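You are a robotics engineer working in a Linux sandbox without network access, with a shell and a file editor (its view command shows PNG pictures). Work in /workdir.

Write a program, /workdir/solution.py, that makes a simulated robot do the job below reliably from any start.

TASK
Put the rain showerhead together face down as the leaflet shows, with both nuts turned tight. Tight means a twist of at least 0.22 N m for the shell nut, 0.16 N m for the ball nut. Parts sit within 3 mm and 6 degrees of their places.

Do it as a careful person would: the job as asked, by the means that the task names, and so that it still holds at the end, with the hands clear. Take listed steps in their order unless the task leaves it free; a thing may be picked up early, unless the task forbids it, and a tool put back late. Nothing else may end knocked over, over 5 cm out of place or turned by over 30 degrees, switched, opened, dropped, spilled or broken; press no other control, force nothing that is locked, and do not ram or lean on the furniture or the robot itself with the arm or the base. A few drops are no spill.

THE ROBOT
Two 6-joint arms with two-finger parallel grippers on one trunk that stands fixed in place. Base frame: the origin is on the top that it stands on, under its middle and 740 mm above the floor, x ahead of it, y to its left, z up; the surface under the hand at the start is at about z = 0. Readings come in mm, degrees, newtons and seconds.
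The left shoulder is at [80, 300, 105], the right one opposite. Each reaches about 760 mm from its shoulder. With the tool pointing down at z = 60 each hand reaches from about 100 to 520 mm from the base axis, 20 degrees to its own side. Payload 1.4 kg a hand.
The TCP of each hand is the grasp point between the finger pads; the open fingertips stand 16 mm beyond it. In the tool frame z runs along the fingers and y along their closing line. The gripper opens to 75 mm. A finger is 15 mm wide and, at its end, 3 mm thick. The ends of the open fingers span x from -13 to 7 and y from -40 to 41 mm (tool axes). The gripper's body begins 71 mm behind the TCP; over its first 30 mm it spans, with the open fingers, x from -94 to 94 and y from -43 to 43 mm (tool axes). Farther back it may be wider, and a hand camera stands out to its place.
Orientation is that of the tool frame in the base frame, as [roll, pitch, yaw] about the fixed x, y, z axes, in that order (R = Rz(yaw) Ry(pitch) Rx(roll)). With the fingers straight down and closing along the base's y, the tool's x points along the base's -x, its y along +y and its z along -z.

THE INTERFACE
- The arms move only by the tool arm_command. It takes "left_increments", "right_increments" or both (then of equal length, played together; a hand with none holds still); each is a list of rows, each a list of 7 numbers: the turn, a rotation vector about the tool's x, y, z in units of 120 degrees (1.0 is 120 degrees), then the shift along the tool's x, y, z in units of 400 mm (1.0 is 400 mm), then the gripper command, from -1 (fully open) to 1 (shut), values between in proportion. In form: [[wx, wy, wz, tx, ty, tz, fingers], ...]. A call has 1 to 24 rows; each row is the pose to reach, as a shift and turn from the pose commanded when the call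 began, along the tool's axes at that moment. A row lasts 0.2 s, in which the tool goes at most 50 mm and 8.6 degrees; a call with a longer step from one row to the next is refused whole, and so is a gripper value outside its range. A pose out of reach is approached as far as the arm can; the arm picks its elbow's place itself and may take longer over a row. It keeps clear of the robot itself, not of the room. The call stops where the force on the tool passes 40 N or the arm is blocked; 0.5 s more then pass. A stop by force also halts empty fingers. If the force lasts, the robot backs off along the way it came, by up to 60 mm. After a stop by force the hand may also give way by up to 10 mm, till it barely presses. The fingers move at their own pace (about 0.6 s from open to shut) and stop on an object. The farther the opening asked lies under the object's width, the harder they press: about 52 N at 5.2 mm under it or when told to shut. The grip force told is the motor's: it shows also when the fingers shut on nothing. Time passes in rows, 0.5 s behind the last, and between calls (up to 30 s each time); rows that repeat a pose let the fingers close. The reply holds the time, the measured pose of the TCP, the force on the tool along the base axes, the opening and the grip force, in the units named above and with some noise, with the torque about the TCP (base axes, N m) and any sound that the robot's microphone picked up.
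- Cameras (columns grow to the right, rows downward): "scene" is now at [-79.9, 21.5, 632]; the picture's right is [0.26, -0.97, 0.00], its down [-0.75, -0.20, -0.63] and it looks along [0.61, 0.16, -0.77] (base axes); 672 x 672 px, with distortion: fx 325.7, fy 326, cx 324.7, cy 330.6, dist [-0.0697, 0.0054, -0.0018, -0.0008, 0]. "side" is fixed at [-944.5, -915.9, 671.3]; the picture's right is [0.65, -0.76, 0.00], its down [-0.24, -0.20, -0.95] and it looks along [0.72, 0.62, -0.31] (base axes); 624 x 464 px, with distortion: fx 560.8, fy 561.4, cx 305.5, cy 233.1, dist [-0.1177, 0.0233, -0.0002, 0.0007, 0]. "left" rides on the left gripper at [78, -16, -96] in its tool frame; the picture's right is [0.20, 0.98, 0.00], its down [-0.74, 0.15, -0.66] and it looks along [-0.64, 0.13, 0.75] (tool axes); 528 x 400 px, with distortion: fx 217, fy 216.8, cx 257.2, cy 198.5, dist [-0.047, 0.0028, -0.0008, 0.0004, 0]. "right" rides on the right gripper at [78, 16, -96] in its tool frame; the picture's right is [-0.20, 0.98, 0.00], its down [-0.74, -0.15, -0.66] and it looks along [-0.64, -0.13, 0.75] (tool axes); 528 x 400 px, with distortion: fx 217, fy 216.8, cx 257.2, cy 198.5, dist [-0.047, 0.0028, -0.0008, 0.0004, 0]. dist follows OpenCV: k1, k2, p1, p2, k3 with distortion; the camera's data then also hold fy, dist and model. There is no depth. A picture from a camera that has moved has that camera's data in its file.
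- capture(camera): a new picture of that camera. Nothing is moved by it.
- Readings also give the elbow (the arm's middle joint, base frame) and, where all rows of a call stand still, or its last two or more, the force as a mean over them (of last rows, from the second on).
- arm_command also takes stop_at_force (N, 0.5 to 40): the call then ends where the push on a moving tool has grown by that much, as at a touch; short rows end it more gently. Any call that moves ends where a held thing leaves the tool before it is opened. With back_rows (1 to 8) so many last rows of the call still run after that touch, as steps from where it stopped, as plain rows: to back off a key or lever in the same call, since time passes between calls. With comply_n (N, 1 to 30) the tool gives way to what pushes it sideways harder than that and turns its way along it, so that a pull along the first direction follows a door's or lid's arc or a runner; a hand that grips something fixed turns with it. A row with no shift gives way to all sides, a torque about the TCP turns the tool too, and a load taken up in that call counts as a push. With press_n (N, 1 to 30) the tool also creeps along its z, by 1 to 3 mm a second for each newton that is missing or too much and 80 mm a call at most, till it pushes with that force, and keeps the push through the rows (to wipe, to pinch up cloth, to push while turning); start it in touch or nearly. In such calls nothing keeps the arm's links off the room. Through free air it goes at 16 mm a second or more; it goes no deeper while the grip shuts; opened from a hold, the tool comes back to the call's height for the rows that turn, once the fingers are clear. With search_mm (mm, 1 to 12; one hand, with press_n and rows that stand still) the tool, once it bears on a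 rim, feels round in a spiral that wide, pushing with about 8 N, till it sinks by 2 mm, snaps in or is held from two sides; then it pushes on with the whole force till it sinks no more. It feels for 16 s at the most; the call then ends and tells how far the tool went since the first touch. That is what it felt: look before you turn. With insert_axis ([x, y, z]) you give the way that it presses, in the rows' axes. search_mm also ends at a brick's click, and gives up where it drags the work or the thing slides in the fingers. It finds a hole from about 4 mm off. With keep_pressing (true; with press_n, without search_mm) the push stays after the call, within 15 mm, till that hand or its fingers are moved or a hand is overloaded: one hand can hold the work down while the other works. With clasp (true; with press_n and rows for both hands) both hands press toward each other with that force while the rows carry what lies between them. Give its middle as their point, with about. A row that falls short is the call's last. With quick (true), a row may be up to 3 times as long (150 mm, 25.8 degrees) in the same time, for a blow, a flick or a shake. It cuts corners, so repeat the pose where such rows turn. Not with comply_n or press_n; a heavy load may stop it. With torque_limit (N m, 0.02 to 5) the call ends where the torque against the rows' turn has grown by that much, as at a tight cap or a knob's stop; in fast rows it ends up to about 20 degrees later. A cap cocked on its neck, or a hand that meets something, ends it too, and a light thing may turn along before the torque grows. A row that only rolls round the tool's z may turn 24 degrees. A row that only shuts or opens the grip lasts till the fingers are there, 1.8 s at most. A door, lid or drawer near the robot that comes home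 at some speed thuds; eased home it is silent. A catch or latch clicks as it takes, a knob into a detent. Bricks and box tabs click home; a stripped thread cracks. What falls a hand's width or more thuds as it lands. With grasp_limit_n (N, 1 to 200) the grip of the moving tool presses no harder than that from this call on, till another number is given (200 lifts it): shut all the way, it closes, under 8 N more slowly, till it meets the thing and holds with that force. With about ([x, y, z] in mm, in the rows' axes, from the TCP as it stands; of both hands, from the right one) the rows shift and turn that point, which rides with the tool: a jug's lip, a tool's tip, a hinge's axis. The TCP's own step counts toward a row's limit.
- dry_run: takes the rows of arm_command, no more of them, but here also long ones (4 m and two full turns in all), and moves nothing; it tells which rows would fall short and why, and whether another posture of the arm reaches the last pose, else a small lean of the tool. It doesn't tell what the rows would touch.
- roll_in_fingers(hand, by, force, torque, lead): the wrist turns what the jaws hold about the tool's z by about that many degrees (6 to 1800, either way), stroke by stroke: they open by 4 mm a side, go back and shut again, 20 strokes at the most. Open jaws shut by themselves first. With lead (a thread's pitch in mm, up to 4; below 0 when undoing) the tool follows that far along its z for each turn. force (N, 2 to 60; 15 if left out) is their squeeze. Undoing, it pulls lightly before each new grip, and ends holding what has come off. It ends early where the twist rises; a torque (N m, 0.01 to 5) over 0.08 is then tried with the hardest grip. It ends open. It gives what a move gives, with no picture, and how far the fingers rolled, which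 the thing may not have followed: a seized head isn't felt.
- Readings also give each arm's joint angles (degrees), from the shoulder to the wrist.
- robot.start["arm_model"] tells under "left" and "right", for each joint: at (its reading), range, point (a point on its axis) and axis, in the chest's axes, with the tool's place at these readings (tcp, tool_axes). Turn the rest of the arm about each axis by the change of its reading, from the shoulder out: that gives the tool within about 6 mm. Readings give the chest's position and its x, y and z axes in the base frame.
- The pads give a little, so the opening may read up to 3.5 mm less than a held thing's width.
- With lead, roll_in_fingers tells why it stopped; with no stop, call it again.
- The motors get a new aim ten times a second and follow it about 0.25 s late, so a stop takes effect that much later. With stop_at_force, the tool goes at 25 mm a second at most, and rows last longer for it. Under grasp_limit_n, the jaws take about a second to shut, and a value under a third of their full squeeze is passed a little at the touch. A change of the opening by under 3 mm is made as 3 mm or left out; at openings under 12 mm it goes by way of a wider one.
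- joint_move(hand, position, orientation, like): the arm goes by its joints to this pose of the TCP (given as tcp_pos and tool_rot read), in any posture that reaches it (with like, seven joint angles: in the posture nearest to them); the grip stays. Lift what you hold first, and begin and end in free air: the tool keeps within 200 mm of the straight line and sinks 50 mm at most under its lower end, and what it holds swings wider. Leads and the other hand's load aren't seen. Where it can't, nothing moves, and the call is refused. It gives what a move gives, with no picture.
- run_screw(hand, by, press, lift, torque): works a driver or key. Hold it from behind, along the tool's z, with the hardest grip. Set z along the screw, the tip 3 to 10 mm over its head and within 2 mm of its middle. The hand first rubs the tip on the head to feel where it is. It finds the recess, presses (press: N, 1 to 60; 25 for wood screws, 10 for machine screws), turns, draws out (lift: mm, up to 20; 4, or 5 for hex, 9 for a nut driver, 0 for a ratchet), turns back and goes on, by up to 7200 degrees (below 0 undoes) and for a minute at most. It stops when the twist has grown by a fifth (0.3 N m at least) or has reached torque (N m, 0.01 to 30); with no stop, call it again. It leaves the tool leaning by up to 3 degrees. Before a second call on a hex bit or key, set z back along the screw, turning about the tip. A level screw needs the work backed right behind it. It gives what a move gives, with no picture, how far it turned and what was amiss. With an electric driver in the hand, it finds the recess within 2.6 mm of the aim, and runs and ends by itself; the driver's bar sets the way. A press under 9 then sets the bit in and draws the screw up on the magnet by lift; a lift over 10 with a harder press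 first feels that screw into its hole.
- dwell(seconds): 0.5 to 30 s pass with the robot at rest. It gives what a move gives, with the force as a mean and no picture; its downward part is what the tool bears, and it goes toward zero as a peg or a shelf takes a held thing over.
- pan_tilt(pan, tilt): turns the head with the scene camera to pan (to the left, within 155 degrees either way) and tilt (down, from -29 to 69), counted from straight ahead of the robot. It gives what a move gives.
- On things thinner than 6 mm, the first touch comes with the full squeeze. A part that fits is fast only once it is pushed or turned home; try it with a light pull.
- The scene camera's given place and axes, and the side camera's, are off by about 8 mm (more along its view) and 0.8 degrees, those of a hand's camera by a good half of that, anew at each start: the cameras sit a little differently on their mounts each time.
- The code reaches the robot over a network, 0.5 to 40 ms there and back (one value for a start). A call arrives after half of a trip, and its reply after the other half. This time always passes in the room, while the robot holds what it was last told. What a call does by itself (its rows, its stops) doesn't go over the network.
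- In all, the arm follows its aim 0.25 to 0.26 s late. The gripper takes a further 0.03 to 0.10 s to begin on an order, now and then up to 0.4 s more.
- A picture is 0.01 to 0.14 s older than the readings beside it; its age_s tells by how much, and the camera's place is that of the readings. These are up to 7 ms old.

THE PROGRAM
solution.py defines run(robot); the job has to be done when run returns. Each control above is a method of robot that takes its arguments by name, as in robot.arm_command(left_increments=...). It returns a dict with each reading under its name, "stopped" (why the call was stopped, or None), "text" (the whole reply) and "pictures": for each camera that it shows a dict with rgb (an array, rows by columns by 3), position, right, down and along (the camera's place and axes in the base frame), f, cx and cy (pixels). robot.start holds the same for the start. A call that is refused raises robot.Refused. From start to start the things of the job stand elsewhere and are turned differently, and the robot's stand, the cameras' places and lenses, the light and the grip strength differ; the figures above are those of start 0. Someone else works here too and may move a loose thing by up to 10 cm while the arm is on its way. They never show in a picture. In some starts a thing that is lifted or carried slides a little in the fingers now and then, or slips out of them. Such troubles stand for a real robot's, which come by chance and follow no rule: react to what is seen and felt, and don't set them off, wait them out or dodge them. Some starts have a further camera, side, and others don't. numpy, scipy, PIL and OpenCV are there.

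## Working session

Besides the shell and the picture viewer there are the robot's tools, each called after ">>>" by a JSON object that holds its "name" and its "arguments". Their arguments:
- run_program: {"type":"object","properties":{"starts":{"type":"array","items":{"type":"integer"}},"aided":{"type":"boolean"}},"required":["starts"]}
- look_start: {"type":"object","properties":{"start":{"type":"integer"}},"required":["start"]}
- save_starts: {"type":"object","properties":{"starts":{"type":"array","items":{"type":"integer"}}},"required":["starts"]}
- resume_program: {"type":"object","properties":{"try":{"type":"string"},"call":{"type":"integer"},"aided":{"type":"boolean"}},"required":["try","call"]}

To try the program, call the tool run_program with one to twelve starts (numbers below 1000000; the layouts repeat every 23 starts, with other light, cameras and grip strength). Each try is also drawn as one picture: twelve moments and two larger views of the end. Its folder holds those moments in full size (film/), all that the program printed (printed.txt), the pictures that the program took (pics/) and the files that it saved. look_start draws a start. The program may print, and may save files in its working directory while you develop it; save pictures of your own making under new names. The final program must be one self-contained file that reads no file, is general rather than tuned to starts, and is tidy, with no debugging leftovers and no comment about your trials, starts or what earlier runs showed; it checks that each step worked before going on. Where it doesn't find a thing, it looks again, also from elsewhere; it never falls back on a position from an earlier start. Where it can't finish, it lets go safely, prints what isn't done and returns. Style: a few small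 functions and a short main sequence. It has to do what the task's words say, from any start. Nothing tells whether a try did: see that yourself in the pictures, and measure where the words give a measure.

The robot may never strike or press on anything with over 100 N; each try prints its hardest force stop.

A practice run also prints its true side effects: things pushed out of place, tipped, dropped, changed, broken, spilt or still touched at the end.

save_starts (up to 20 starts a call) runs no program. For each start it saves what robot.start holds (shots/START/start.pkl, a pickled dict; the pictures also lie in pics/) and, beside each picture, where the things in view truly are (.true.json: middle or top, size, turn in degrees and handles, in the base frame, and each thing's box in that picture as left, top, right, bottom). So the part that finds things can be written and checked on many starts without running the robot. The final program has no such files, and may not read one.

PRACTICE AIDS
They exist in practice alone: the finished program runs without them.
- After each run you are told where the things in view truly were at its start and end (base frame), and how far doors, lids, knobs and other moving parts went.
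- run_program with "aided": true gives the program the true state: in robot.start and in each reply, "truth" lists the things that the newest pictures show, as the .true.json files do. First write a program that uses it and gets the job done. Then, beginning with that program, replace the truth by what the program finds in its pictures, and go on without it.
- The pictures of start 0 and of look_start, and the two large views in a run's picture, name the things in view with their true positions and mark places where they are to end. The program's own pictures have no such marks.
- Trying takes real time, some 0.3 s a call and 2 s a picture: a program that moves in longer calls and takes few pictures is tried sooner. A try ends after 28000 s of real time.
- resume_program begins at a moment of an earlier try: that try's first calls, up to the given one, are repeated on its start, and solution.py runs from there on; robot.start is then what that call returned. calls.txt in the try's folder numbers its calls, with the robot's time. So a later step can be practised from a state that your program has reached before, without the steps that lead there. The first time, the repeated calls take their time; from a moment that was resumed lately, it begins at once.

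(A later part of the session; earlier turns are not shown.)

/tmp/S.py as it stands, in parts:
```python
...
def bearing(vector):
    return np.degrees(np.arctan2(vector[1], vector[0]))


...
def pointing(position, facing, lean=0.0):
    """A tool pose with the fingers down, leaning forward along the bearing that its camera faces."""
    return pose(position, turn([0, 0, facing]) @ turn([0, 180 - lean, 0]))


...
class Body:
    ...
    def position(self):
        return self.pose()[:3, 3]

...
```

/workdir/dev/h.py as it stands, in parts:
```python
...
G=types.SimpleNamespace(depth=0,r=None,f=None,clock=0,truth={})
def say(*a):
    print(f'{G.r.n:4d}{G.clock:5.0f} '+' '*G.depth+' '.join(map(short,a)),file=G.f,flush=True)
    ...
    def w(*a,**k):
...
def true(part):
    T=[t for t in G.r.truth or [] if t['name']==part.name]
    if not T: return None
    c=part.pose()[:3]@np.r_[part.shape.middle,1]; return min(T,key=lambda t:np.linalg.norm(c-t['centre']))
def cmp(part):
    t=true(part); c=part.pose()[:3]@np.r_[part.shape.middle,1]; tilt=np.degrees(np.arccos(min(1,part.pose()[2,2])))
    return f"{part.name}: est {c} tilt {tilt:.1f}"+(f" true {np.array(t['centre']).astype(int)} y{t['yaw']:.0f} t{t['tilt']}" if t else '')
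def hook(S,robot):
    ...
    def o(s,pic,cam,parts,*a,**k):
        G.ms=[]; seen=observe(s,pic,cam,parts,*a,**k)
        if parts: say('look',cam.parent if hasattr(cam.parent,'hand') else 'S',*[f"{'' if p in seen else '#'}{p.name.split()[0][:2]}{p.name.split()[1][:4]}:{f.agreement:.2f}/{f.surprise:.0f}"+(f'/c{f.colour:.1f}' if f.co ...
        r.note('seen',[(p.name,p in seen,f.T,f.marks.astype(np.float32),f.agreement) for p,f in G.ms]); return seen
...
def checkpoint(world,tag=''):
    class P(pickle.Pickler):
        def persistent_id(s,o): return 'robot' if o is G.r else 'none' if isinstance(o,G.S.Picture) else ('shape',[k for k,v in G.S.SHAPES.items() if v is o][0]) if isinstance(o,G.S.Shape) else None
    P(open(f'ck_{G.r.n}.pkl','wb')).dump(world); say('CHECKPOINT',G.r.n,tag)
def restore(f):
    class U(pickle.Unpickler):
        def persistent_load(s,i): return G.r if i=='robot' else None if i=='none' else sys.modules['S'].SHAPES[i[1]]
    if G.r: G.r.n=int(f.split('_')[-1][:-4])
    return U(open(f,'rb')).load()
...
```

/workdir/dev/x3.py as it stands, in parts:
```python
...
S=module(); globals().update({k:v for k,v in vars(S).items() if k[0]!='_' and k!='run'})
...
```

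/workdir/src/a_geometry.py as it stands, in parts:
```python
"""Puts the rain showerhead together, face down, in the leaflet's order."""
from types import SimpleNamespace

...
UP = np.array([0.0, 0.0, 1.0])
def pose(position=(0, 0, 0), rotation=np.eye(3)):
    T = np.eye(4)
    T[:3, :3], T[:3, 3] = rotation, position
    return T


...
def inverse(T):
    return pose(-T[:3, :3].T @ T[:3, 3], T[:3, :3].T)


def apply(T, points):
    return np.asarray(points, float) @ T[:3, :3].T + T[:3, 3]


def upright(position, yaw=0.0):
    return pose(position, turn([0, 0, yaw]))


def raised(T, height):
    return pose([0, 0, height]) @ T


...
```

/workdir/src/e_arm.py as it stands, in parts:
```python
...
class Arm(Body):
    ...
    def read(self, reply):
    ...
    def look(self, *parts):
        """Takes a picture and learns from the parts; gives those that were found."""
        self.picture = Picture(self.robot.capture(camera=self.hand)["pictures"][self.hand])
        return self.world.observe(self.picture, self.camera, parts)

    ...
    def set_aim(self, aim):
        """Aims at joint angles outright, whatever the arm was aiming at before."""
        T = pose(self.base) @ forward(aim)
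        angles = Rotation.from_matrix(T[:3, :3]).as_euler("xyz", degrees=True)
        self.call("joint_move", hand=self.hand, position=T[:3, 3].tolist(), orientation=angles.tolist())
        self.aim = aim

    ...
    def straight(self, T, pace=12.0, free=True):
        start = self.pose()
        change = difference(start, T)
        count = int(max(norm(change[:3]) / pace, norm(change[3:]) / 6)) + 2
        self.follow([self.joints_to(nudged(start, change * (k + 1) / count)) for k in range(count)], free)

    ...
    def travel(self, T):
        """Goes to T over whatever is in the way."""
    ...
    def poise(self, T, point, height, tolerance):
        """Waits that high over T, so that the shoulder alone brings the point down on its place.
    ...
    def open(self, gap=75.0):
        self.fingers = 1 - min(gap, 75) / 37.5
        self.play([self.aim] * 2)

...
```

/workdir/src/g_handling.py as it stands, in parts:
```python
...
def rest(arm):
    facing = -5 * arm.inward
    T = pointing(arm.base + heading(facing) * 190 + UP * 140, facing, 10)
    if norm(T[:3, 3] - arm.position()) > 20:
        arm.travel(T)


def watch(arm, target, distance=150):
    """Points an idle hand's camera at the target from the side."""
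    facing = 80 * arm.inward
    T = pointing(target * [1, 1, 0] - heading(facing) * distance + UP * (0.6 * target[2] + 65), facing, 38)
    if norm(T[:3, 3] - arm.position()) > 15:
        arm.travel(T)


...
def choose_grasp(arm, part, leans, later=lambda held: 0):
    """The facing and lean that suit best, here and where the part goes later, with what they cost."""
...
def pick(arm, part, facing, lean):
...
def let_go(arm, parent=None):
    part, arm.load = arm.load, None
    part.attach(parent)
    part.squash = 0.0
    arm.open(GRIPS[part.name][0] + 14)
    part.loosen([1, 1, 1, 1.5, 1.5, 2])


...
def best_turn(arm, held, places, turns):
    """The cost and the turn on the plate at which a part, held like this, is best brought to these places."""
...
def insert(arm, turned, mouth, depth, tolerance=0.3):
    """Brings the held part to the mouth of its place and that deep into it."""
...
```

```bash
cd /workdir && cat src/g_handling.py dev/h.py dev/x3.py dev/x4.py dev/see.py dev/last.sh; cat dev/ck.txt; cat solution.py
```

```text
from e_arm import *

# ---------------------------------------------------------------- handling

WORK_SPOT = np.array([230.0, 0.0, 0.0])
LOOSE = 1e3

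# Where each part is held: its width there, the height of the fingertips, and the force.
GRIPS = {
    "face plate": (26, 50, 45), "jet ring": (48, 3, 6), "nozzle pad": (12.5, 10.5, 6),
    "spreader disc": (39.7, 5.5, 30), "stem seal": (38, 1.5, 6), "back shell": (42, 25, 40),
    "shell nut": (42, 2.5, 30), "flow limiter": (18, 6, 15), "ball seat": (25.8, 2, 6),
    "ball joint": (20.6, 23, 25), "ball nut": (35, 8, 30), "inlet strainer": (19, 9.5, 15),
}

SOFTNESS = {"jet ring": 0.003, "nozzle pad": 0.009, "stem seal": 0.003, "ball seat": 0.003}


def other_arm(arm):
    return next(each for each in arm.world.arms if each is not arm)


def nearer_arm(world, position):
    return min(world.arms, key=lambda arm: norm(position - arm.base))


def rest(arm):
    facing = -5 * arm.inward
    T = pointing(arm.base + heading(facing) * 190 + UP * 140, facing, 10)
    if norm(T[:3, 3] - arm.position()) > 20:
        arm.travel(T)


def watch(arm, target, distance=150):
    """Points an idle hand's camera at the target from the side."""
    facing = 80 * arm.inward
    T = pointing(target * [1, 1, 0] - heading(facing) * distance + UP * (0.6 * target[2] + 65), facing, 38)
    if norm(T[:3, 3] - arm.position()) > 15:
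        arm.travel(T)


def calibrate_mount(arm):
    """Finds how the camera sits on the hand from the outline of the fingers, held up against the room."""
    facing = 15 * arm.inward
    arm.follow(eased(arm.q, joints_for(pointing(heading(facing) * 230 + UP * 330, facing, 65))))
    for depths in (np.arange(-18, 19, 3), [0]):
        arm.look()
        expected, H = arm.seen_from(arm.camera)
        spread = H @ arm.world.spread @ H.T
        marks = mirrored(FINGER_EDGES + np.eye(7)[1] * arm.gap / 2)
        tries = [arm.picture.slide(raised(expected, depth), marks, spread) for depth in depths]
        found = arm.picture.refine(max(tries, key=lambda each: each[1])[0], marks, expected, spread)
        if found.agreement > 0.6:
            arm.world.learn(arm, arm.camera, found.T, found.information, found.tug)


def awkwardness(arm, T, gap=None, ignore=()):
    """How near the pose is to the joints' ends or to other things; over 100 it won't do."""
    q = arm.joints_to(T)
    spare = min(spare_travel(q), (q[2] - 15) / 5)
    if spare < 1:
        return 1000 - spare
    room = arm.room(T, gap, ignore)
    return 3 * max(8 - spare, 0) + 3 * max(10 - room, 0) + 100 * (room < 0) + abs(q[5]) / 10 + abs(q[4]) / 5


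def grasp_pose(part, facing, lean):
    """The tool pose that holds an upright part, and the point of the tool that lies on its axis."""
    pinch = TIP + [lean / 12, 0, 0]
    height = GRIPS[part.name][1] + (5.7 - pinch[0]) * np.sin(np.radians(lean))
    return pointing(part.position() + UP * height, facing, lean) @ pose(-pinch), pinch


def choose_grasp(arm, part, leans, later=lambda held: 0):
    """The facing and lean that suit best, here and where the part goes later, with what they cost."""
    gap, options = GRIPS[part.name][0] + 20, []
    for lean in leans:
        for twist in range(-105, 106, 15):
            facing = bearing(part.position() - arm.base) + twist
            T = grasp_pose(part, facing, lean)[0]
            cost = awkwardness(arm, T, gap, [part]) + abs(lean - leans[0]) / 2
            options.append((cost + (later(inverse(T) @ part.pose()) if cost < 100 else 1000), facing, lean))
    return min(options)


def neighbours(part, count=4):
    others = [each for each in part.world.parts if each.known and each.parent is None and each is not part]
    return sorted(others, key=lambda each: norm(each.position() - part.position()))[:count]


def pick(arm, part, facing, lean):
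    width, _, force = GRIPS[part.name]
    arm.fingers = -1.0
    T = grasp_pose(part, facing, lean)[0]
    arm.travel(arm.pose_at(arm.lifted(arm.joints_to(T), part.position()[2] + part.shape.height + 45)))
    arm.look(*neighbours(part) * int(arm.q[2] > 55))
    arm.fingers = 1 - (width + 20) / 37.5
    for tolerance in (3, 1):
        part.loosen([3, 3, 0.5, 0, 0, 1])
        if not arm.world.observe(arm.picture, arm.camera, [part]):
            raise Trouble(f"the {part.name} is not where it was")
        T, pinch = grasp_pose(part, facing, lean)
        arm.poise(T, pinch, 6, tolerance)
        if tolerance > 1:
            arm.look()
    for _ in range(3):
        if arm.dip(raised(T, -0.7), pinch) < 2.2:
            break
    arm.shut(force)
    if not -7 < arm.gap - width < 1.5:
        raise Trouble(f"the fingers did not close on the {part.name}")
    part.attach(arm)
    arm.load = part
    part.loosen([1, 1, 0.5, 1.5, 1.5, 2])
    part.squash = SOFTNESS.get(part.name, 0) * arm.squeeze
    is_centred(arm, part)
    arm.follow(eased(arm.q, arm.lifted(arm.q, arm.T[2, 3] + 35)))
    if not arm.look(part):
        raise Trouble(f"the {part.name} is not in the hand")


def is_centred(arm, part):
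    """Takes in that the fingers have brought the part's axis midway between them."""
    contact, across = UP * (GRIPS[part.name][1] + 3), part.T[1, :3]
    slope = np.r_[across, np.radians(np.cross(contact, across))] / 0.4
    arm.world.learn(part, arm, part.T, np.outer(slope, slope), -slope * apply(part.T, contact)[1] / 0.4)


def let_go(arm, parent=None):
    part, arm.load = arm.load, None
    part.attach(parent)
    part.squash = 0.0
    arm.open(GRIPS[part.name][0] + 14)
    part.loosen([1, 1, 1, 1.5, 1.5, 2])


def set_down(arm, position, facing):
    """Sets what the hand holds on the table."""
    part = arm.load
    turned = facing - bearing(-inverse(part.T)[:3, 0])
    T = upright(position, turned) @ inverse(part.T)
    arm.travel(raised(T, 30))
    arm.poise(T, part.T[:3, 3], 6, 5)
    arm.dip(T, part.T[:3, 3], beyond=2)
    let_go(arm)
    lies_flat(part)
    arm.follow(eased(arm.q, arm.lifted(arm.q, part.shape.height + 45)))
    if not arm.look(part):
        raise Trouble(f"the {part.name} did not stay where it was put")


def lies_flat(part):
    part.assume(None, upright(part.position() * [1, 1, 0], bearing(part.T[:3, 0])), [LOOSE, LOOSE, 0.1, 0.05, 0.05, LOOSE])


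def best_turn(arm, held, places, turns):
    """The cost and the turn on the plate at which a part, held like this, is best brought to these places."""
    world = arm.world

    def cost(turned, place):
        T = upright((0, 0, 0), turned) @ pose(place) @ inverse(held)
        balls = gripper_balls(25)
        centres = apply(T, balls[:, :3])
        to_stem = (np.maximum(norm(centres[:, :2]) - 13, centres[:, 2] - 76) - balls[:, 3]).min() if place[0] else 99
        return awkwardness(arm, world.plate.pose() @ T, 30, world.parts + world.arms) + 15 * max(5 - to_stem, 0)

    return min((max(cost(turned, place) for place in places), turned) for turned in turns)


def insert(arm, turned, mouth, depth, tolerance=0.3):
    """Brings the held part to the mouth of its place and that deep into it."""
    part, plate, helper = arm.load, arm.world.plate, other_arm(arm)
    fitted = [each for each in arm.world.parts if each.parent is plate]

    def target():
        return plate.pose() @ upright((0, 0, 0), turned) @ pose(mouth) @ inverse(part.T), part.T[:3, 3]

    for attempt in range(6):
        arm.poise(*target(), 4, 3)
        for each in (arm, helper):
            each.look(plate, part, *fitted)
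        arm.poise(*target(), 4, tolerance)
        if arm.dip(*target(), beyond=depth + 2) < -min(depth - 1, 3):
            return
        plate.loosen([0.5, 0.5, 0, 0, 0, 0.5])
        part.loosen([0.3, 0.3, 0.3, 1, 1, 1])
    raise Trouble(f"the {part.name} would not go in")
"dev harness: tracing, truth comparison, checkpoints"
import os; os.environ['OMP_NUM_THREADS']=os.environ['OPENBLAS_NUM_THREADS']='1'
import sys,pickle,time,glob,traceback,types,numpy as np,cv2
sys.path[:0]=['/workdir/dev']
from rec import Rec
cv2.setNumThreads(1)
np.set_printoptions(precision=1,suppress=True,linewidth=200)
def source():
    import re
    return '\n'.join(re.sub(r'^from [a-z]_\w+ import \*\n','',open(f).read(),flags=re.M) for f in sorted(glob.glob('/workdir/src/?_*.py')))
def module(text=None):
    S=types.ModuleType('S'); sys.modules['S']=S; text=text or source(); f=os.path.abspath('S.py') if 'runs' in os.getcwd() else '/tmp/S.py'
    open(f,'w').write(text); exec(compile(text,f,'exec'),S.__dict__); return S
G=types.SimpleNamespace(depth=0,r=None,f=None,clock=0,truth={})
def say(*a):
    print(f'{G.r.n:4d}{G.clock:5.0f} '+' '*G.depth+' '.join(map(short,a)),file=G.f,flush=True)
def short(a):
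    if isinstance(a,np.ndarray): return str(a[:3,3] if a.shape==(4,4) else a if a.size<10 else '..')
    if isinstance(a,float): return f'{a:.2f}'
    if isinstance(a,(tuple,list)): return '('+','.join(map(short,a[:5]))+')'
    if hasattr(a,'hand'): return a.hand[0].upper()
    if hasattr(a,'name') and isinstance(a.name,str): return a.name.replace(' ','_')
    return str(a) if isinstance(a,(str,int,bool,type(None),np.bool_,np.integer)) else '.'
def trace(owner,name,before=False,extra=None):
    fn=getattr(owner,name,None)
    if fn is None: return
    def w(*a,**k):
        if before: say('>'+name,*a,*k.values())
        G.depth+=1; n=G.r.n
        try: r=fn(*a,**k)
        except Exception as e:
            G.depth-=1
            if not getattr(e,'told',0): say('!'+name,repr(e)); e.told=1
            raise
        G.depth-=1
        if not before or r is not None or extra: say(name,*([] if before else [*a,*k.values()]),'=',r,f'[{G.r.n-n}]',*(extra(*a,**k) if extra else []))
        return r
    setattr(owner,name,w)
def true(part):
    T=[t for t in G.r.truth or [] if t['name']==part.name]
    if not T: return None
    c=part.pose()[:3]@np.r_[part.shape.middle,1]; return min(T,key=lambda t:np.linalg.norm(c-t['centre']))
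def cmp(part):
    t=true(part); c=part.pose()[:3]@np.r_[part.shape.middle,1]; tilt=np.degrees(np.arccos(min(1,part.pose()[2,2])))
    return f"{part.name}: est {c} tilt {tilt:.1f}"+(f" true {np.array(t['centre']).astype(int)} y{t['yaw']:.0f} t{t['tilt']}" if t else '')
def hook(S,robot):
    r=G.r=Rec(robot); G.f=open('trace.txt','w'); G.S=S
    call=S.Arm.call
    def c(s,control,**k):
        G.reply=rep=call(s,control,**k); G.clock=rep['clock']
        for l in rep['text'].split('\n'):
            if not l.startswith(('left_','right_','clock','chest','head','left joints','right joints')): say('TEXT',l)
        return rep
    S.Arm.call=c
    follow=S.Arm.follow
    def fo(s,path,free=True,**k):
        q0,a0=s.q,s.aim; res=follow(s,path,free,**k)
        r.note('move',dict(hand=s.hand,q0=q0,a0=a0,path=np.array(path),aim=s.aim,q=s.q,free=free,load=s.load and s.load.name)); return res
    S.Arm.follow=fo
    match=S.World.match; G.ms=[]
    def m(s,pic,cam,part,*a,**k):
        f=match(s,pic,cam,part,*a,**k)
        if f: G.ms.append((part,f))
        return f
    S.World.match=m
    observe=S.World.observe
    def o(s,pic,cam,parts,*a,**k):
        G.ms=[]; seen=observe(s,pic,cam,parts,*a,**k)
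        if parts: say('look',cam.parent if hasattr(cam.parent,'hand') else 'S',*[f"{'' if p in seen else '#'}{p.name.split()[0][:2]}{p.name.split()[1][:4]}:{f.agreement:.2f}/{f.surprise:.0f}"+(f'/c{f.colour:.1f}' if f.colour<.8 else '') for p,f in G.ms])
        r.note('seen',[(p.name,p in seen,f.T,f.marks.astype(np.float32),f.agreement) for p,f in G.ms]); return seen
    S.World.observe=o
    trace(S.Arm,'poise',extra=lambda s,T,p,*a,**k:[s.wrist_correction(T,p)[1]])
    trace(S.Arm,'dip',extra=lambda s,T,p,*a,**k:[s.wrist_correction(T,p)[1],np.array(G.reply[s.hand+'_wrist_force']),cmp(s.load) if s.load else ''])
    trace(S.Arm,'shut',extra=lambda s,f:[s.gap,G.reply[s.hand+'_gripper_force']])
    trace(S.Arm,'travel',extra=lambda s,T:[s.position()-T[:3,3]])
    for n in 'pick set_down insert calibrate_mount fit screw relocate fetch survey search drag verify press recover'.split(): trace(S,n,True)
    for n in 'choose_grasp'.split(): trace(S,n)
    return r
def checkpoint(world,tag=''):
    class P(pickle.Pickler):
        def persistent_id(s,o): return 'robot' if o is G.r else 'none' if isinstance(o,G.S.Picture) else ('shape',[k for k,v in G.S.SHAPES.items() if v is o][0]) if isinstance(o,G.S.Shape) else None
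    P(open(f'ck_{G.r.n}.pkl','wb')).dump(world); say('CHECKPOINT',G.r.n,tag)
def restore(f):
    class U(pickle.Unpickler):
        def persistent_load(s,i): return G.r if i=='robot' else None if i=='none' else sys.modules['S'].SHAPES[i[1]]
    if G.r: G.r.n=int(f.split('_')[-1][:-4])
    return U(open(f,'rb')).load()
def aided_world(S,r):
    w=S.World(); arms=[S.Arm(w,r,h) for h in S.BASES]; T=list(r.truth)
    def more():
        for t in r.truth:
            if not any(u['name']==t['name'] and (t['name']!='nozzle pad' or S.norm(np.subtract(u['centre'],t['centre']))<40) for u in T): T.append(t)
    for a in arms: a.set_aim(a.q-[0,4,0,0,0,0]); S.calibrate_mount(a); more()
    for a in arms: S.rest(a); a.look(); more()
    for t in T:
        p=S.Part(w,t['name']); p.known=True; w.parts.append(p); p.reset(S.upright(np.array(t['centre'])*[1,1,0],t['yaw']),[1,1,.1,.05,.05,2])
        if t['name']=='face plate': w.plate=p
    for a in arms:
        for az,tw,lean,rad in ((40,-40,5,230),(25,50,20,260),(-15,20,0,230),(10,-50,20,280)):
            a.travel(S.pointing(a.base+S.heading(az*a.inward)*rad+S.UP*140,(az+tw)*a.inward,lean))
            a.look(*sorted([p for p in w.parts if S.norm(p.position()-a.camera.position())<480],key=lambda p:(p.shape.colour in(None,'black'),S.norm(p.position()-a.camera.position()))))
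        S.rest(a); say(a,a.errors[0],a.parent.T[:3,3]-a.base)
    return w
from h import *
S=module(); globals().update({k:v for k,v in vars(S).items() if k[0]!='_' and k!='run'})
def fit(w,part,mouth,depth,seat,turns):
    arm=nearer_arm(w,part.position()); S.rest(other_arm(arm)); plate=w.plate; mouth=np.array(mouth,float); seat=np.array(seat,float)
    places=[mouth+UP*20,seat]
    cost,facing,lean=S.choose_grasp(arm,part,(0,15,25) if 'nut' in part.name else (15,0,25,35,45,55),lambda held:S.best_turn(arm,held,places,turns)[0])
    S.pick(arm,part,facing,lean); say(cmp(part),'held',part.T[:3,3])
    c,turned=S.best_turn(arm,part.T,places,turns)
    at=lambda p:plate.pose()@upright((0,0,0),turned)@pose(p)@inverse(part.T)
    arm.travel(at(mouth+UP*20)); S.watch(other_arm(arm),plate.position()+mouth*UP,190 if part.name=='nozzle pad' else 150)
    arm.look(plate,part)
    S.insert(arm,turned,mouth,depth); say(cmp(plate))
    if mouth[2]-seat[2]>12:
        arm.straight(at(seat+UP*8),free=False); say(cmp(part)); other_arm(arm).look(plate,part)
    arm.dip(at(seat),part.T[:3,3],beyond=6); other_arm(arm).look(plate,part)
    S.let_go(arm,plate); part.loosen([0,0,2,0,0,0]); say(cmp(part))
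    arm.straight(raised(arm.pose(),30)); arm.look(plate,part); other_arm(arm).look(plate,part); say('DONE',cmp(part),part.T[:3,3],cmp(plate))
    arm.straight(raised(arm.pose(),max(1,110-arm.position()[2])),25)
    checkpoint(w,part.name); return turned
def run(robot):
    r=hook(S,robot); ck=open('/workdir/dev/ck.txt').read().strip()
    w=restore(ck) if ck else aided_world(S,r); plate=w.plate
    P=lambda n:[p for p in w.parts if p.name==n and p.parent is not plate]
    if not ck: arm=nearer_arm(w,plate.position()); c,f,l=S.choose_grasp(arm,plate,(15,25,35)); S.pick(arm,plate,f,l); S.set_down(arm,WORK_SPOT,bearing(WORK_SPOT-arm.base)); say(cmp(plate)); checkpoint(w)
    R=range(0,360,15)
    for p in P('jet ring'): fit(w,p,(0,0,76),8,(0,0,3),R)
    free=[a for a in range(0,360,60) if not any(p.name=='nozzle pad' and p.parent is plate and abs(wrap(bearing(p.T[:3,3])-a))<20 for p in w.parts)]
    for p in P('nozzle pad'): free.remove(fit(w,p,(48,0,9),4,(48,0,3),free))
    for p in P('spreader disc'): fit(w,p,(0,0,75),8,(0,0,11),range(0,360,60))
    for p in P('stem seal'): fit(w,p,(0,0,76),8,(0,0,25),R)
    for p in P('back shell'): fit(w,p,(0,0,56),8,(0,0,13),R)
    for p in P('shell nut'): fit(w,p,(0,0,76),8,(0,0,55),R)
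from x3 import *
def run(robot):
    r=hook(S,robot); w=restore('/workdir/runs/020_start13/ck_281.pkl'); arm=w.arms[0]
    rest(w.arms[1]); P=lambda n:[p for p in w.parts if p.name==n][0]; R=range(0,360,15)
    part=P('stem seal'); old=S.Arm.shut; S.SOFTNESS['stem seal']=1-32/37.8
    def shut(s,f): s.fingers=1-f/37.5; s.play([s.aim]*3,grasp_limit_n=200); say('shut L',f,s.gap,s.squeeze); s.squeeze=1
    S.Arm.shut=shut
    GRIPS['stem seal']=(37,1.,31.5)
    fit(w,part,(0,0,76),8,(0,0,25),R); S.Arm.shut=old
    fit(w,P('back shell'),(0,0,56),8,(0,0,13),R)
    fit(w,P('shell nut'),(0,0,76),8,(0,0,55),R)
"usage: see.py RUN n[:name] ... -> m1.png ; overlays of the fits in the pictures of these calls"
import sys; sys.path.insert(0,'/workdir/dev')
from h import *
from rec import load,pics
from plot import grid
S=module()
def crop(pic,fits,focus,size=400,pad=1.3,flip=True,dots=True):
    if focus:
        px=np.vstack([pic.marks(f[2],f[3])[0] for f in focus]); c=(px.min(0)+px.max(0))/2; z=size/(np.ptp(px,axis=0).max()*pad+10)
    else: c=pic.size/2; z=size/pic.size.max()
    s=-z if flip else z
    M=np.array([[s,0,size/2-s*c[0]],[0,s,size/2-s*c[1]]])
    im=cv2.warpAffine((255*np.clip(pic.rgb[...,::-1]/255,0,1)**.7).astype(np.uint8),M,(size,size),flags=cv2.INTER_CUBIC)
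    for f in fits if dots else []:
        for u in pic.marks(f[2],f[3])[0]@M[:,:2].T+M[:,2]: cv2.circle(im,tuple(np.int32(u*16)),14,(0,255,0) if f[1] else (0,0,255),-1,cv2.LINE_AA,4)
    return im
if __name__=='__main__':
    run=sys.argv[1]; run=run if '/' in run else sorted(glob.glob(f'/workdir/runs/*{run}' if '_' in run else f'/workdir/runs/*_start{run}'))[-1]
    opt=dict(a.split('=') for a in sys.argv[2:] if '=' in a); A=[(a+':').split(':')[:2] for a in sys.argv[2:] if '=' not in a]; N={int(a) for a,_ in A}
    P={p['n']:p for p in pics(run,lambda n,t,c:n in N)}; F={}
    for e in load(run):
        if e['name']=='seen': F.setdefault(e['n'],[]).extend(e['data'])
    ims=[]
    for n,name in A:
        p=P[int(n)]; fits=F.get(int(n),[]); pic=S.Picture(p['pic'])
        im=crop(pic,fits,[f for f in fits if name!='all' and name in f[0]],int(opt.get('size',400)),float(opt.get('pad',1.3)),p['cam']!='scene',int(opt.get('dots',1)))
        cv2.putText(im,f"{n} {p['cam']}",(3,15),0,.5,(0,255,255)); ims.append(im)
    cv2.imwrite('/workdir/m1.png',grid(ims,min(len(ims),int(opt.get('n',4)))))
#!/bin/bash
# usage: last.sh [start] -> newest run folder
ls -d /workdir/runs/*_start${1:-*} | sort | tail -1
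/workdir/runs/019_start13/ck_246.pkl
import sys; sys.path.insert(0,'/workdir/dev')
from x4 import run
```

```bash
cd /workdir && cat dev/rec.py dev/plot.py && ls runs | tail -12 && ls runs/024_start13 && tail -60 runs/024_start13/trace.txt | cut -c1-220; ls start0 start0/pics; du -sh runs
```

```text
"""dev only: wraps the robot and logs every call"""
import pickle, time
class Rec:
    def __init__(s,robot):
        s._r=robot; s.start=robot.start; s.Refused=robot.Refused; s.n=0; s.truth=robot.start.get('truth')
        s.f=open('calls.pkl','wb'); s.t0=time.time(); s.note('start',s._slim(robot.start))
    def _slim(s,r):
        d={k:v for k,v in r.items() if k!='pictures'}
        d['pictures']={c:{k:v for k,v in p.items() if k!='rgb'} for c,p in r.get('pictures',{}).items()}
        return d
    def note(s,tag,data):
        pickle.dump(dict(n=s.n,name=tag,data=data,t=time.time()-s.t0),s.f); s.f.flush()
    def __getattr__(s,name):
        fn=getattr(s._r,name)
        def call(**kw):
            s.n+=1
            r=fn(**kw)
            if r.get('truth') is not None: s.truth=r['truth']
            s.note(name,dict(args=kw,reply=s._slim(r)))
            for p in r.get('pictures',{}).values(): p['n']=s.n
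            return r
        return call
def load(run):
    out=[]
    with open(run+'/calls.pkl','rb') as f:
        while True:
            try: out.append(pickle.load(f))
            except (EOFError,pickle.UnpicklingError): return out
def pics(run,want=None):
    "pictures with the last readings before them"
    import cv2,glob,os
    files=sorted(glob.glob(run+'/pics/*.png'),key=lambda f:int(os.path.basename(f).split('_')[0])); files=[f for f in files if not os.path.basename(f).startswith('000_')]
    L=load(run); last=L[0]['data']; out=[]; hist=[last]; tag=None
    for e in L[1:]:
        if e['name']=='tag': tag=e['data']
        if not isinstance(e['data'],dict) or 'reply' not in e['data']: continue
        r=e['data']['reply']
        if 'clock' in r: last=r; hist.append(r)
        if e['name']=='capture':
            c=e['data']['args']['camera']; p=dict(r['pictures'][c]); p['n']=e['n']
            f=files[len(out)]; assert c in os.path.basename(f)
            if want is None or want(e['n'],tag,c): p['rgb']=cv2.imread(f)[...,::-1].copy()
            out.append(dict(cam=c,pic=p,read=last,hist=hist[-12:],file=f,truth=r.get('truth'),n=e['n'],tag=tag))
    return out
import numpy as np, cv2
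COL=[(255,80,0),(0,0,255),(0,160,0),(200,0,200),(0,160,200),(90,90,90)]
def plot(series,title='',w=600,h=260,dots=True,lines=True):
    im=np.full((h,w,3),255,np.uint8)
    xs=np.concatenate([s[0] for s in series]); ys=np.concatenate([s[1] for s in series])
    x0,x1,y0,y1=xs.min(),xs.max(),np.nanmin(ys),np.nanmax(ys); y1+=1e-9;x1+=1e-9
    f=lambda x,y:(int(45+(x-x0)/(x1-x0)*(w-55)),int(h-20-(y-y0)/(y1-y0)*(h-40)))
    def ticks(a,b):
        st=10**np.floor(np.log10((b-a)/3)); st*= 1 if (b-a)/st<8 else 2 if (b-a)/st<16 else 5
        return np.arange(np.ceil(a/st),np.floor(b/st)+1)*st
    for y in ticks(y0,y1): cv2.line(im,f(x0,y),f(x1,y),(220,220,220)); cv2.putText(im,f'{y:.3g}',(2,f(x0,y)[1]+4),0,.38,(0,0,0))
    for x in ticks(x0,x1): cv2.line(im,f(x,y0),f(x,y1),(220,220,220)); cv2.putText(im,f'{x:.3g}',(f(x,y0)[0]-8,h-5),0,.38,(0,0,0))
    for (x,y),c in zip(series,COL*5):
        P=[f(a,b) for a,b in zip(x,y) if np.isfinite(b)]
        if lines: cv2.polylines(im,[np.array(P)],False,c,1,cv2.LINE_AA)
        if dots: [cv2.circle(im,p,2,c,-1) for p in P]
    cv2.putText(im,title,(50,13),0,.45,(0,0,0)); return im
def grid(ims,n):
    ims=list(ims)
    while len(ims)%n: ims.append(ims[0]*0)
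    return np.vstack([np.hstack(ims[i:i+n]) for i in range(0,len(ims),n)])
013_start13
014_start13
015_start13
016_start13
017_start13
018_start13
019_start13
020_start13
021_start13
022_start13
023_start13
024_start13
S.py
calls.pkl
calls.txt
ck_308.pkl
film
film.png
pics
printed.txt
solution.py
trace.txt
 282  402 travel R [ 249.3 -316.6  140. ] = None [1] [-0.1  2.   0. ]
 282  402 choose_grasp L stem_seal (15,0,25,35,45) . = (8.98,-85.90,15) [0]
 282  402 >pick L stem_seal -85.90 15
 283  405  travel L [199.9 234.6  48.1] = None [1] [ 0.6 -1.3  0.7]
 284  405  look L baseat:0.88/0 faplat:0.64/1
 284  405  look L stseal:0.90/1
 285  407  poise L [200.9 235.2  18.3] [ 1.2  0.  16. ] 6 3 = None [1] [7.8 0.6 2. ]
 286  407  look L stseal:0.92/0
 288  410  poise L [200.9 235.2  18.3] [ 1.2  0.  16. ] 6 1 = None [2] [ 8.2 -0.  -0.9]
 289  412  dip L [200.9 235.2  17.6] [ 1.2  0.  16. ] = 0.72 [1] [ 0.9 -0.7 -1.7] [-2.4  1.3 -0.1] 
 290  413  shut L 31.50 31.80 1.40
 292  414  look L stseal:0.92/1
 292  414 stem seal: est [201.8 230.3  37.3] tilt 0.8 true [201 231  37] y120 t0 held [ 2.2  0.  17.5]
 293  418 travel L [227.2   1.  113.5] = None [1] [-1.2  2.7  0.8]
 294  422 travel R [ 202.1 -148.8  110.6] = None [1] [ 1.3 -1.6  0.6]
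 295  422 look L faplat:0.70/1 stseal:0.83/0/c0.8
 295  422 >insert L 210 [ 0.  0. 76.] 8
 296  424  poise L [227.2   1.   93.5] [ 2.3 -0.  17.5] 4 3 = None [1] [ 3.9 -0.7  0. ]
 297  424  look L faplat:0.66/3 stseal:0.84/1/c0.8 nopad:0.96/2 nopad:0.87/2 nopad:0.73/1 nopad:0.77/3 nopad:0.86/1 spdisc:0.84/2
 298  424  look R faplat:0.80/4 stseal:0.76/2 nopad:0.83/0 nopad:0.80/1/c0.7 #nopad:0.82/0/c0.2 #nopad:0.83/0/c0.2 #nopad:0.86/1/c0.5 spdisc:0.84/1
 298  424  poise L [226.6   1.8  94.3] [ 1.6  0.1 18.5] 4 0.30 = None [0] [3.6 0.  0.2]
 299  426  dip L [226.6   1.8  94.3] [ 1.6  0.1 18.5] 10 = -8.38 [1] [-8.5  0.8 -0.9] [-2.2  3.   0. ] stem seal: est [227.4  -1.4  71.5] tilt 1.8 true [226  -1  79] y143 t4
 299  426 face plate: est [228.1  -1.1  38.1] tilt 0.1 true [228  -1  38] y-67 t0
 300  429 stem seal: est [226.4  -4.3  51.4] tilt 1.2 true [223  -3  77] y137 t46
 301  429 look R faplat:0.78/4 #stseal:0.41/9/c0.0
 302  430 dip L [226.7   1.9  43.3] [ 1.6  0.1 18.5] 6 = 15.01 [1] [15.3 -0.6 -2.3] [-3.4  5.8  9.7] stem seal: est [226.9  -4.2  43.9] tilt 1.0 true [213  -9  78] y116 t93
 303  430 look R faplat:0.78/3 #stseal:0.39/15/c0.0
 304  432 stem seal: est [226.9  -4.2  43.9] tilt 1.0 true [212  -6  44] y118 t90
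 306  433 look L faplat:0.62/6 #stseal:0.20/11/c0.4
 307  433 look R faplat:0.76/3 #stseal:0.44/17/c0.3
 307  433 DONE stem seal: est [226.1  -4.7  43.8] tilt 0.9 true [212  -6  44] y118 t90 [ 2.5 -3.3 39.9] face plate: est [228.2  -1.1  38.1] tilt 0.1 true [229  -1  38] y-67 t0
 308  435 CHECKPOINT 308 stem seal
 309  439 travel R [ 249.3 -316.6  140. ] = None [1] [-0.2  2.3 -0.6]
 309  439 choose_grasp L back_shell (15,0,25,35,45) . = (18.74,40.90,45) [0]
 309  439 >pick L back_shell 40.90 45
 310  445  travel L [546.5 721.6  59.3] = None [1] [-2.4  4.4 -1.5]
 311  445  look L #bashel:0.19/14
 311  445 !pick Trouble('the back shell is not where it was')
start0:
pics

start0/pics:
000_left.json
000_left.png
000_right.json
000_right.png
000_scene.json
000_scene.png
000_side.json
000_side.png
367M	runs
```

View /workdir/start0/pics/000_scene.png

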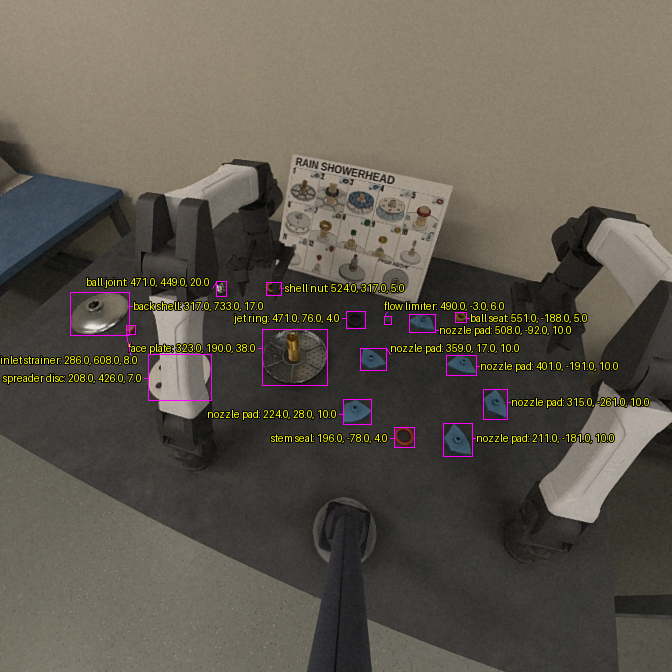

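```bash
cd /workdir && python - <<'E'
import re
p='src/g_handling.py'; s=open(p).read()
a=s.index('# Where each part is held'); b=s.index('def other_arm')
s=s[:a]+'''# How a part is held: its width there, the height of the fingertips, the force,
# how much wider the fingers open for it, and how far beside its axis they close.
Grip = namedtuple("Grip", "width height force play beside", defaults=(20, 0))
GRIPS = {
    "face plate": Grip(26, 50, 45), "jet ring": Grip(48, 3, 6), "nozzle pad": Grip(12.5, 10.5, 6),
    "spreader disc": Grip(39.7, 5.5, 30), "stem seal": Grip(7, 3.5, 10, 10, 15.4), "back shell": Grip(42, 25, 40),
    "shell nut": Grip(42, 2.5, 30), "flow limiter": Grip(18, 6, 15), "ball seat": Grip(25.8, 2, 10),
    "ball joint": Grip(20.6, 23, 25), "ball nut": Grip(35, 8, 30), "inlet strainer": Grip(19, 9.5, 15),
}

SOFTNESS = {"jet ring": 0.003, "nozzle pad": 0.009}


'''+s[b:]
s=s.replace('pinch = TIP + [lean / 12, 0, 0]','pinch = TIP + [lean / 12, GRIPS[part.name].beside, 0]')
s=s.replace('GRIPS[part.name][0] + 20, []','GRIPS[part.name].width + GRIPS[part.name].play, []')
s=s.replace('width, _, force = GRIPS[part.name]','width, _, force, play, _ = GRIPS[part.name]').replace('(width + 20) / 37.5','(width + play) / 37.5')
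s=s.replace('-slope * apply(part.T, contact)[1] / 0.4','-slope * (apply(part.T, contact)[1] - GRIPS[part.name].beside) / 0.4')
s=s.replace('arm.open(GRIPS[part.name][0] + 14)','arm.open(GRIPS[part.name].width + 0.7 * GRIPS[part.name].play)')
open(p,'w').write(s)
p='src/a_geometry.py'; s=open(p).read()
s=s.replace('from types import','from collections import namedtuple\nfrom types import'); open(p,'w').write(s)
E
cat > dev/x4.py <<'E'
from x3 import *
def run(robot):
    r=hook(S,robot); w=restore('/workdir/runs/020_start13/ck_281.pkl'); arm=w.arms[0]; plate=w.plate; o=w.arms[1]
    rest(o); P=lambda n:[p for p in w.parts if p.name==n][0]; R=range(0,360,15)
    part=P('stem seal'); mouth=UP*76
    cost,facing,lean=S.choose_grasp(arm,part,(0,5,10,15),lambda held:S.best_turn(arm,held,[mouth,mouth+UP*20],R)[0])
    S.pick(arm,part,facing,lean); say(cmp(part),'held',part.T[:3,3])
    c,turned=S.best_turn(arm,part.T,[mouth,mouth+UP*20],R)
    at=lambda p:plate.pose()@upright((0,0,0),turned)@pose(p)@inverse(part.T)
    arm.travel(at(mouth+UP*20)); S.watch(o,plate.position()+mouth*UP,150)
    arm.look(plate,part)
    S.insert(arm,turned,mouth,3.5); say(cmp(plate)); o.look(plate,part); say(cmp(part))
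    S.let_go(arm,plate); say(cmp(part))
    arm.straight(raised(arm.pose(),30)); arm.look(plate,part); o.look(plate,part); say(cmp(part)); checkpoint(w)
E
```

```text
(no output)
```

>>> {"name": "resume_program", "arguments": {"try": "020_start13", "call": 281, "aided": true}}

```text
start 13: the program ran to its end; ended at 460 s after 47 calls; force stops 0; side effects: none; picture: runs/025_start13/film.png
truly, at the start (base frame, mm): face plate middle [418.0, 245.0, 38.0], turned -14.0 degrees; nozzle pad middle [269.0, 127.0, 10.0], turned 145.0 degrees; nozzle pad middle [332.0, -129.0, 10.0], turned 88.0 degrees; nozzle pad middle [211.0, -151.0, 10.0], turned -127.0 degrees; nozzle pad middle [562.0, 162.0, 10.0], turned 153.0 degrees; nozzle pad middle [393.0, -59.0, 10.0], turned -95.0 degrees; nozzle pad middle [522.0, -162.0, 10.0], turned 8.0 degrees; jet ring middle [492.0, -71.0, 4.0], turned 59.0 degrees; spreader disc middle [204.0, 500.0, 7.0], turned 125.0 degrees; stem seal middle [201.0, 232.0, 4.0], turned 120.0 degrees; back shell middle [553.0, 727.0, 17.0], turned 141.0 degrees; flow limiter middle [373.0, -234.0, 6.0], turned -136.0 degrees; ball seat middle [120.0, 149.0, 5.0], turned -25.0 degrees; ball joint middle [408.0, 361.0, 20.0], turned 119.0 degrees; inlet strainer middle [548.0, 304.0, 8.0], turned -42.0 degrees; shell nut middle [227.0, 347.0, 5.0], turned 40.0 degrees
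truly, at the end (base frame, mm): face plate middle [228.0, -4.0, 38.0], turned -66.0 degrees; nozzle pad middle [208.0, 42.0, 13.0], turned 115.0 degrees; nozzle pad middle [178.0, 1.0, 13.0], turned 174.0 degrees; nozzle pad middle [198.0, -43.0, 13.0], turned -126.0 degrees; nozzle pad middle [257.0, 36.0, 13.0], turned 54.0 degrees; nozzle pad middle [248.0, -50.0, 13.0], turned -67.0 degrees; nozzle pad middle [277.0, -10.0, 13.0], turned -6.0 degrees; spreader disc middle [228.0, -4.0, 19.0], turned -6.0 degrees; stem seal middle [228.0, -4.0, 78.0], turned 38.0 degrees; back shell middle [553.0, 727.0, 17.0], turned 141.0 degrees; flow limiter middle [373.0, -234.0, 6.0], turned -136.0 degrees; ball seat middle [120.0, 149.0, 5.0], turned -25.0 degrees; ball joint middle [408.0, 361.0, 20.0], turned 119.0 degrees; inlet strainer middle [548.0, 304.0, 8.0], turned -42.0 degrees; shell nut middle [227.0, 347.0, 5.0], turned 40.0 degrees; ball nut middle [548.0, 569.0, 16.0], turned 2.0 degrees
```

```bash
cd /workdir && cut -c1-200 $(dev/last.sh)/trace.txt
```

```text
 282  402 travel R [ 249.3 -316.6  140. ] = None [1] [-0.3  1.9  0.3]
 282  402 choose_grasp L stem_seal (0,5,10,15) . = (4.86,19.10,0) [0]
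 282  402 >pick L stem_seal 19.10 0
 283  406  travel L [205.2 217.1  52.8] = None [1] [-0.9  0.5  0.4]
 284  406  look L shnut:0.98/1
 284  406  look L stseal:0.90/0
 285  408  poise L [205.5 217.   19.8] [ 0.  15.4 16. ] 6 3 = None [1] [ 7.2  0.2 -0. ]
 286  408  look L stseal:0.93/0
 286  408  poise L [205.8 216.4  20.1] [ 0.  15.4 16. ] 6 1 = None [0] [ 6.8 -0.2  0.5]
 287  409  dip L [205.8 216.4  19.4] [ 0.  15.4 16. ] = 0.14 [1] [ 0.  -0.9  0.2] [-2.8  1.1  0.2] 
 288  411  shut L 10 = None [1] 6.20 20.70
 290  412  look L stseal:0.97/1
 290  412 stem seal: est [202.  231.4  40.7] tilt 0.5 true [202 232  41] y119 t0 held [-1.  15.1 19.1]
 291  417 travel L [214.3  -7.3 115.2] = None [1] [-0.8 -0.7  2.7]
 292  420  TEXT right hand out of reach, approached as far as the arm can: row 10 (row 10: the arm would meet the other arm; short by 14.0 mm and 7.0 degrees)
 292  420 travel R [ 202.2 -148.8  110.6] = None [1] [ 34.6 -70.1  67.3]
 293  420 look L faplat:0.77/2 stseal:0.83/0
 293  420 >insert L 105 [ 0.  0. 76.] 3.50
 295  423  poise L [214.4  -7.3  95. ] [-0.9 15.1 19. ] 4 3 = None [2] [ 4.4 -0.  -0.7]
 296  423  look L faplat:0.66/1 stseal:0.85/0 nopad:0.97/1 nopad:0.48/17 nopad:0.83/1 nopad:0.96/0 spdisc:0.88/1
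 297  423  look R faplat:0.79/6 stseal:0.89/3 nopad:0.89/1 nopad:0.67/1 nopad:0.90/0/c0.7 nopad:0.58/4 nopad:0.78/6/c0.6 spdisc:0.84/0
 298  425  poise L [214.   -6.8  96.2] [-1.4 15.5 19.9] 4 0.30 = None [1] [ 4.3 -0.3 -0.2]
 299  426   TEXT left hand out of reach, approached as far as the arm can: row 4 (row 4: the arm would meet the other arm; short by 5.0 mm and 1.0 degrees)
 299  426  dip L [214.   -6.8  96.2] [-1.4 15.5 19.9] 5.50 = -0.27 [1] [-0.3 -0.3 -0.5] [-1.8  2.8 -0.6] stem seal: est [227.6  -1.1  79.6] tilt 1.0 true [227  -1  80] y37 t1
 305  434  poise L [214.   -6.8  96.2] [-1.4 15.5 19.9] 4 3 = None [6] [ 6.3  1.2 -1.2]
 306  434  look L faplat:0.76/1 stseal:0.86/0 nopad:0.88/1 nopad:0.56/10 nopad:0.86/1 nopad:0.92/1 #nopad:0.83/1/c0.5 spdisc:0.86/2
 307  434  look R faplat:0.73/2 stseal:0.79/1 nopad:0.89/1 nopad:0.65/1 nopad:0.89/0/c0.7 #nopad:0.62/3/c0.4 nopad:0.75/1/c0.6 spdisc:0.83/0
 309  437  poise L [213.8  -6.3  96.4] [-1.3 15.5 20.1] 4 0.30 = None [2] [ 3.   0.3 -0.3]
 310  439  dip L [213.8  -6.3  96.4] [-1.3 15.5 20.1] 5.50 = -2.23 [1] [-2.2  0.1 -0.4] [-2.8  5.8  1.5] stem seal: est [227.5  -0.8  77.6] tilt 0.4 true [227  -1  78] y38 t1
 312  442  poise L [213.8  -6.3  96.4] [-1.3 15.5 20.1] 4 3 = None [2] [ 2.6  1.6 -0. ]
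 313  442  look L faplat:0.49/5 stseal:0.87/0 nopad:0.75/6 nopad:0.66/21 nopad:0.76/12 nopad:0.96/7 spdisc:0.83/12
 314  442  look R faplat:0.79/7 stseal:0.86/2 nopad:0.94/2 nopad:0.63/2 nopad:0.94/2/c0.7 #nopad:0.89/4/c0.4 nopad:0.72/0/c0.5 spdisc:0.85/1
 322  455  poise L [213.6  -7.4  97.2] [-1.4 15.7 20.7] 4 0.30 = None [8] [5.6 1.9 0.1]
 323  457  dip L [213.6  -7.4  97.2] [-1.4 15.7 20.7] 5.50 = -3.80 [1] [-3.5  2.1 -0.2] [-1.2  3.7  1. ] stem seal: est [228.6  -3.8  76.1] tilt 0.5 true [228  -4  78] y38 t1
 323  457 face plate: est [228.   -2.   38.1] tilt 0.1 true [228  -4  38] y-66 t0
 324  457 look R faplat:0.74/9 stseal:0.85/13
 324  457 stem seal: est [228.   -2.9  77.7] tilt 0.3 true [228  -4  78] y38 t1
 325  458 stem seal: est [228.   -2.9  77.7] tilt 0.3 true [228  -4  78] y38 t1
 327  460 look L faplat:0.64/5 stseal:0.93/1
 328  460 look R faplat:0.74/1 stseal:0.93/1
 328  460 stem seal: est [227.9  -2.8  78.4] tilt 0.8 true [228  -4  78] y38 t1
 328  460 CHECKPOINT 328 
```

```bash
cd /workdir && python dev/see.py 13 307:seal 314:seal 324:seal 328:seal 306:seal 313:seal 327:seal 328:all dots=0 pad=2.2
```

```text
(no output)
```

View /workdir/m1.png

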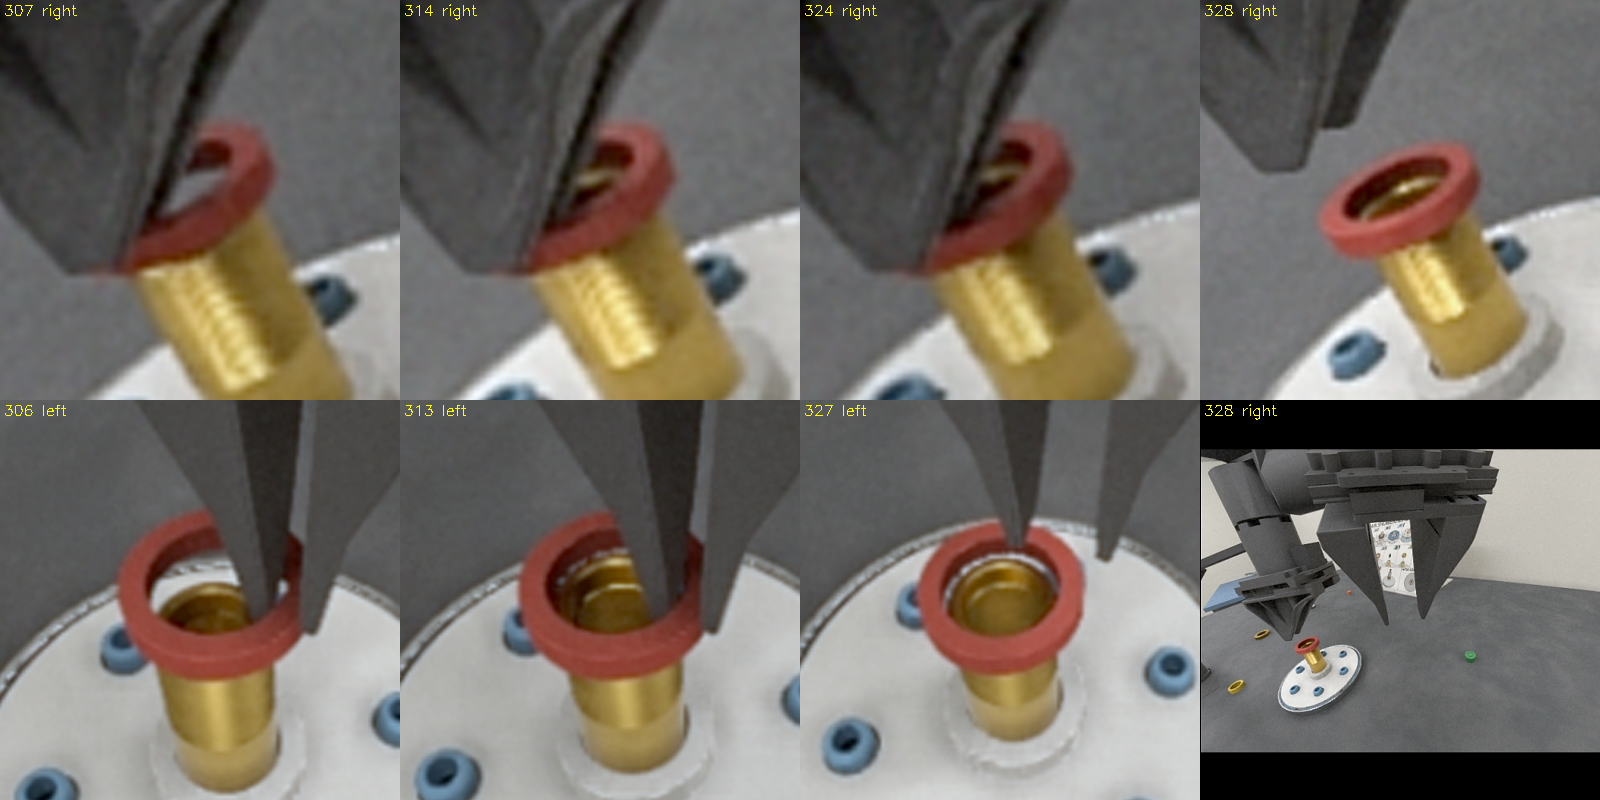

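```bash
cd /workdir && cat > dev/x4.py <<'E'
from x3 import *
def run(robot):
    r=hook(S,robot); w=restore('/workdir/runs/025_start13/ck_328.pkl'); arm=w.arms[0]; plate=w.plate; o=w.arms[1]
    P=lambda n:[p for p in w.parts if p.name==n][0]; R=range(0,360,15)
    for a in (o,arm): a.set_aim(a.q)
    rest(o)
    part=P('stem seal'); f=bearing(plate.position()-arm.base)
    at=lambda z:pointing(plate.position()+UP*z,f,0)@pose(-TIP)
    arm.fingers=1-28.5/37.5
    arm.travel(at(100)); watch(o,plate.position()+UP*60,190)
    for k in range(2):
        arm.look(plate,part); o.look(plate,part); arm.poise(at(82),TIP,4,.5)
    say(arm.gap)
    for z in (80,77,74,71,68,62,55,45,38,33,30,27,24):
        arm.straight(at(z),free=False); say(z,apply(arm.pose(),TIP),np.array(G.reply['left_wrist_force']),true(part)['centre'],true(part)['tilt'],true(plate)['centre'])
        if z in (74,68,45,24): o.look(plate)
    arm.open(40); arm.straight(at(100)); o.look(plate); say(cmp(part)); checkpoint(w)
E
```

```text
(no output)
```

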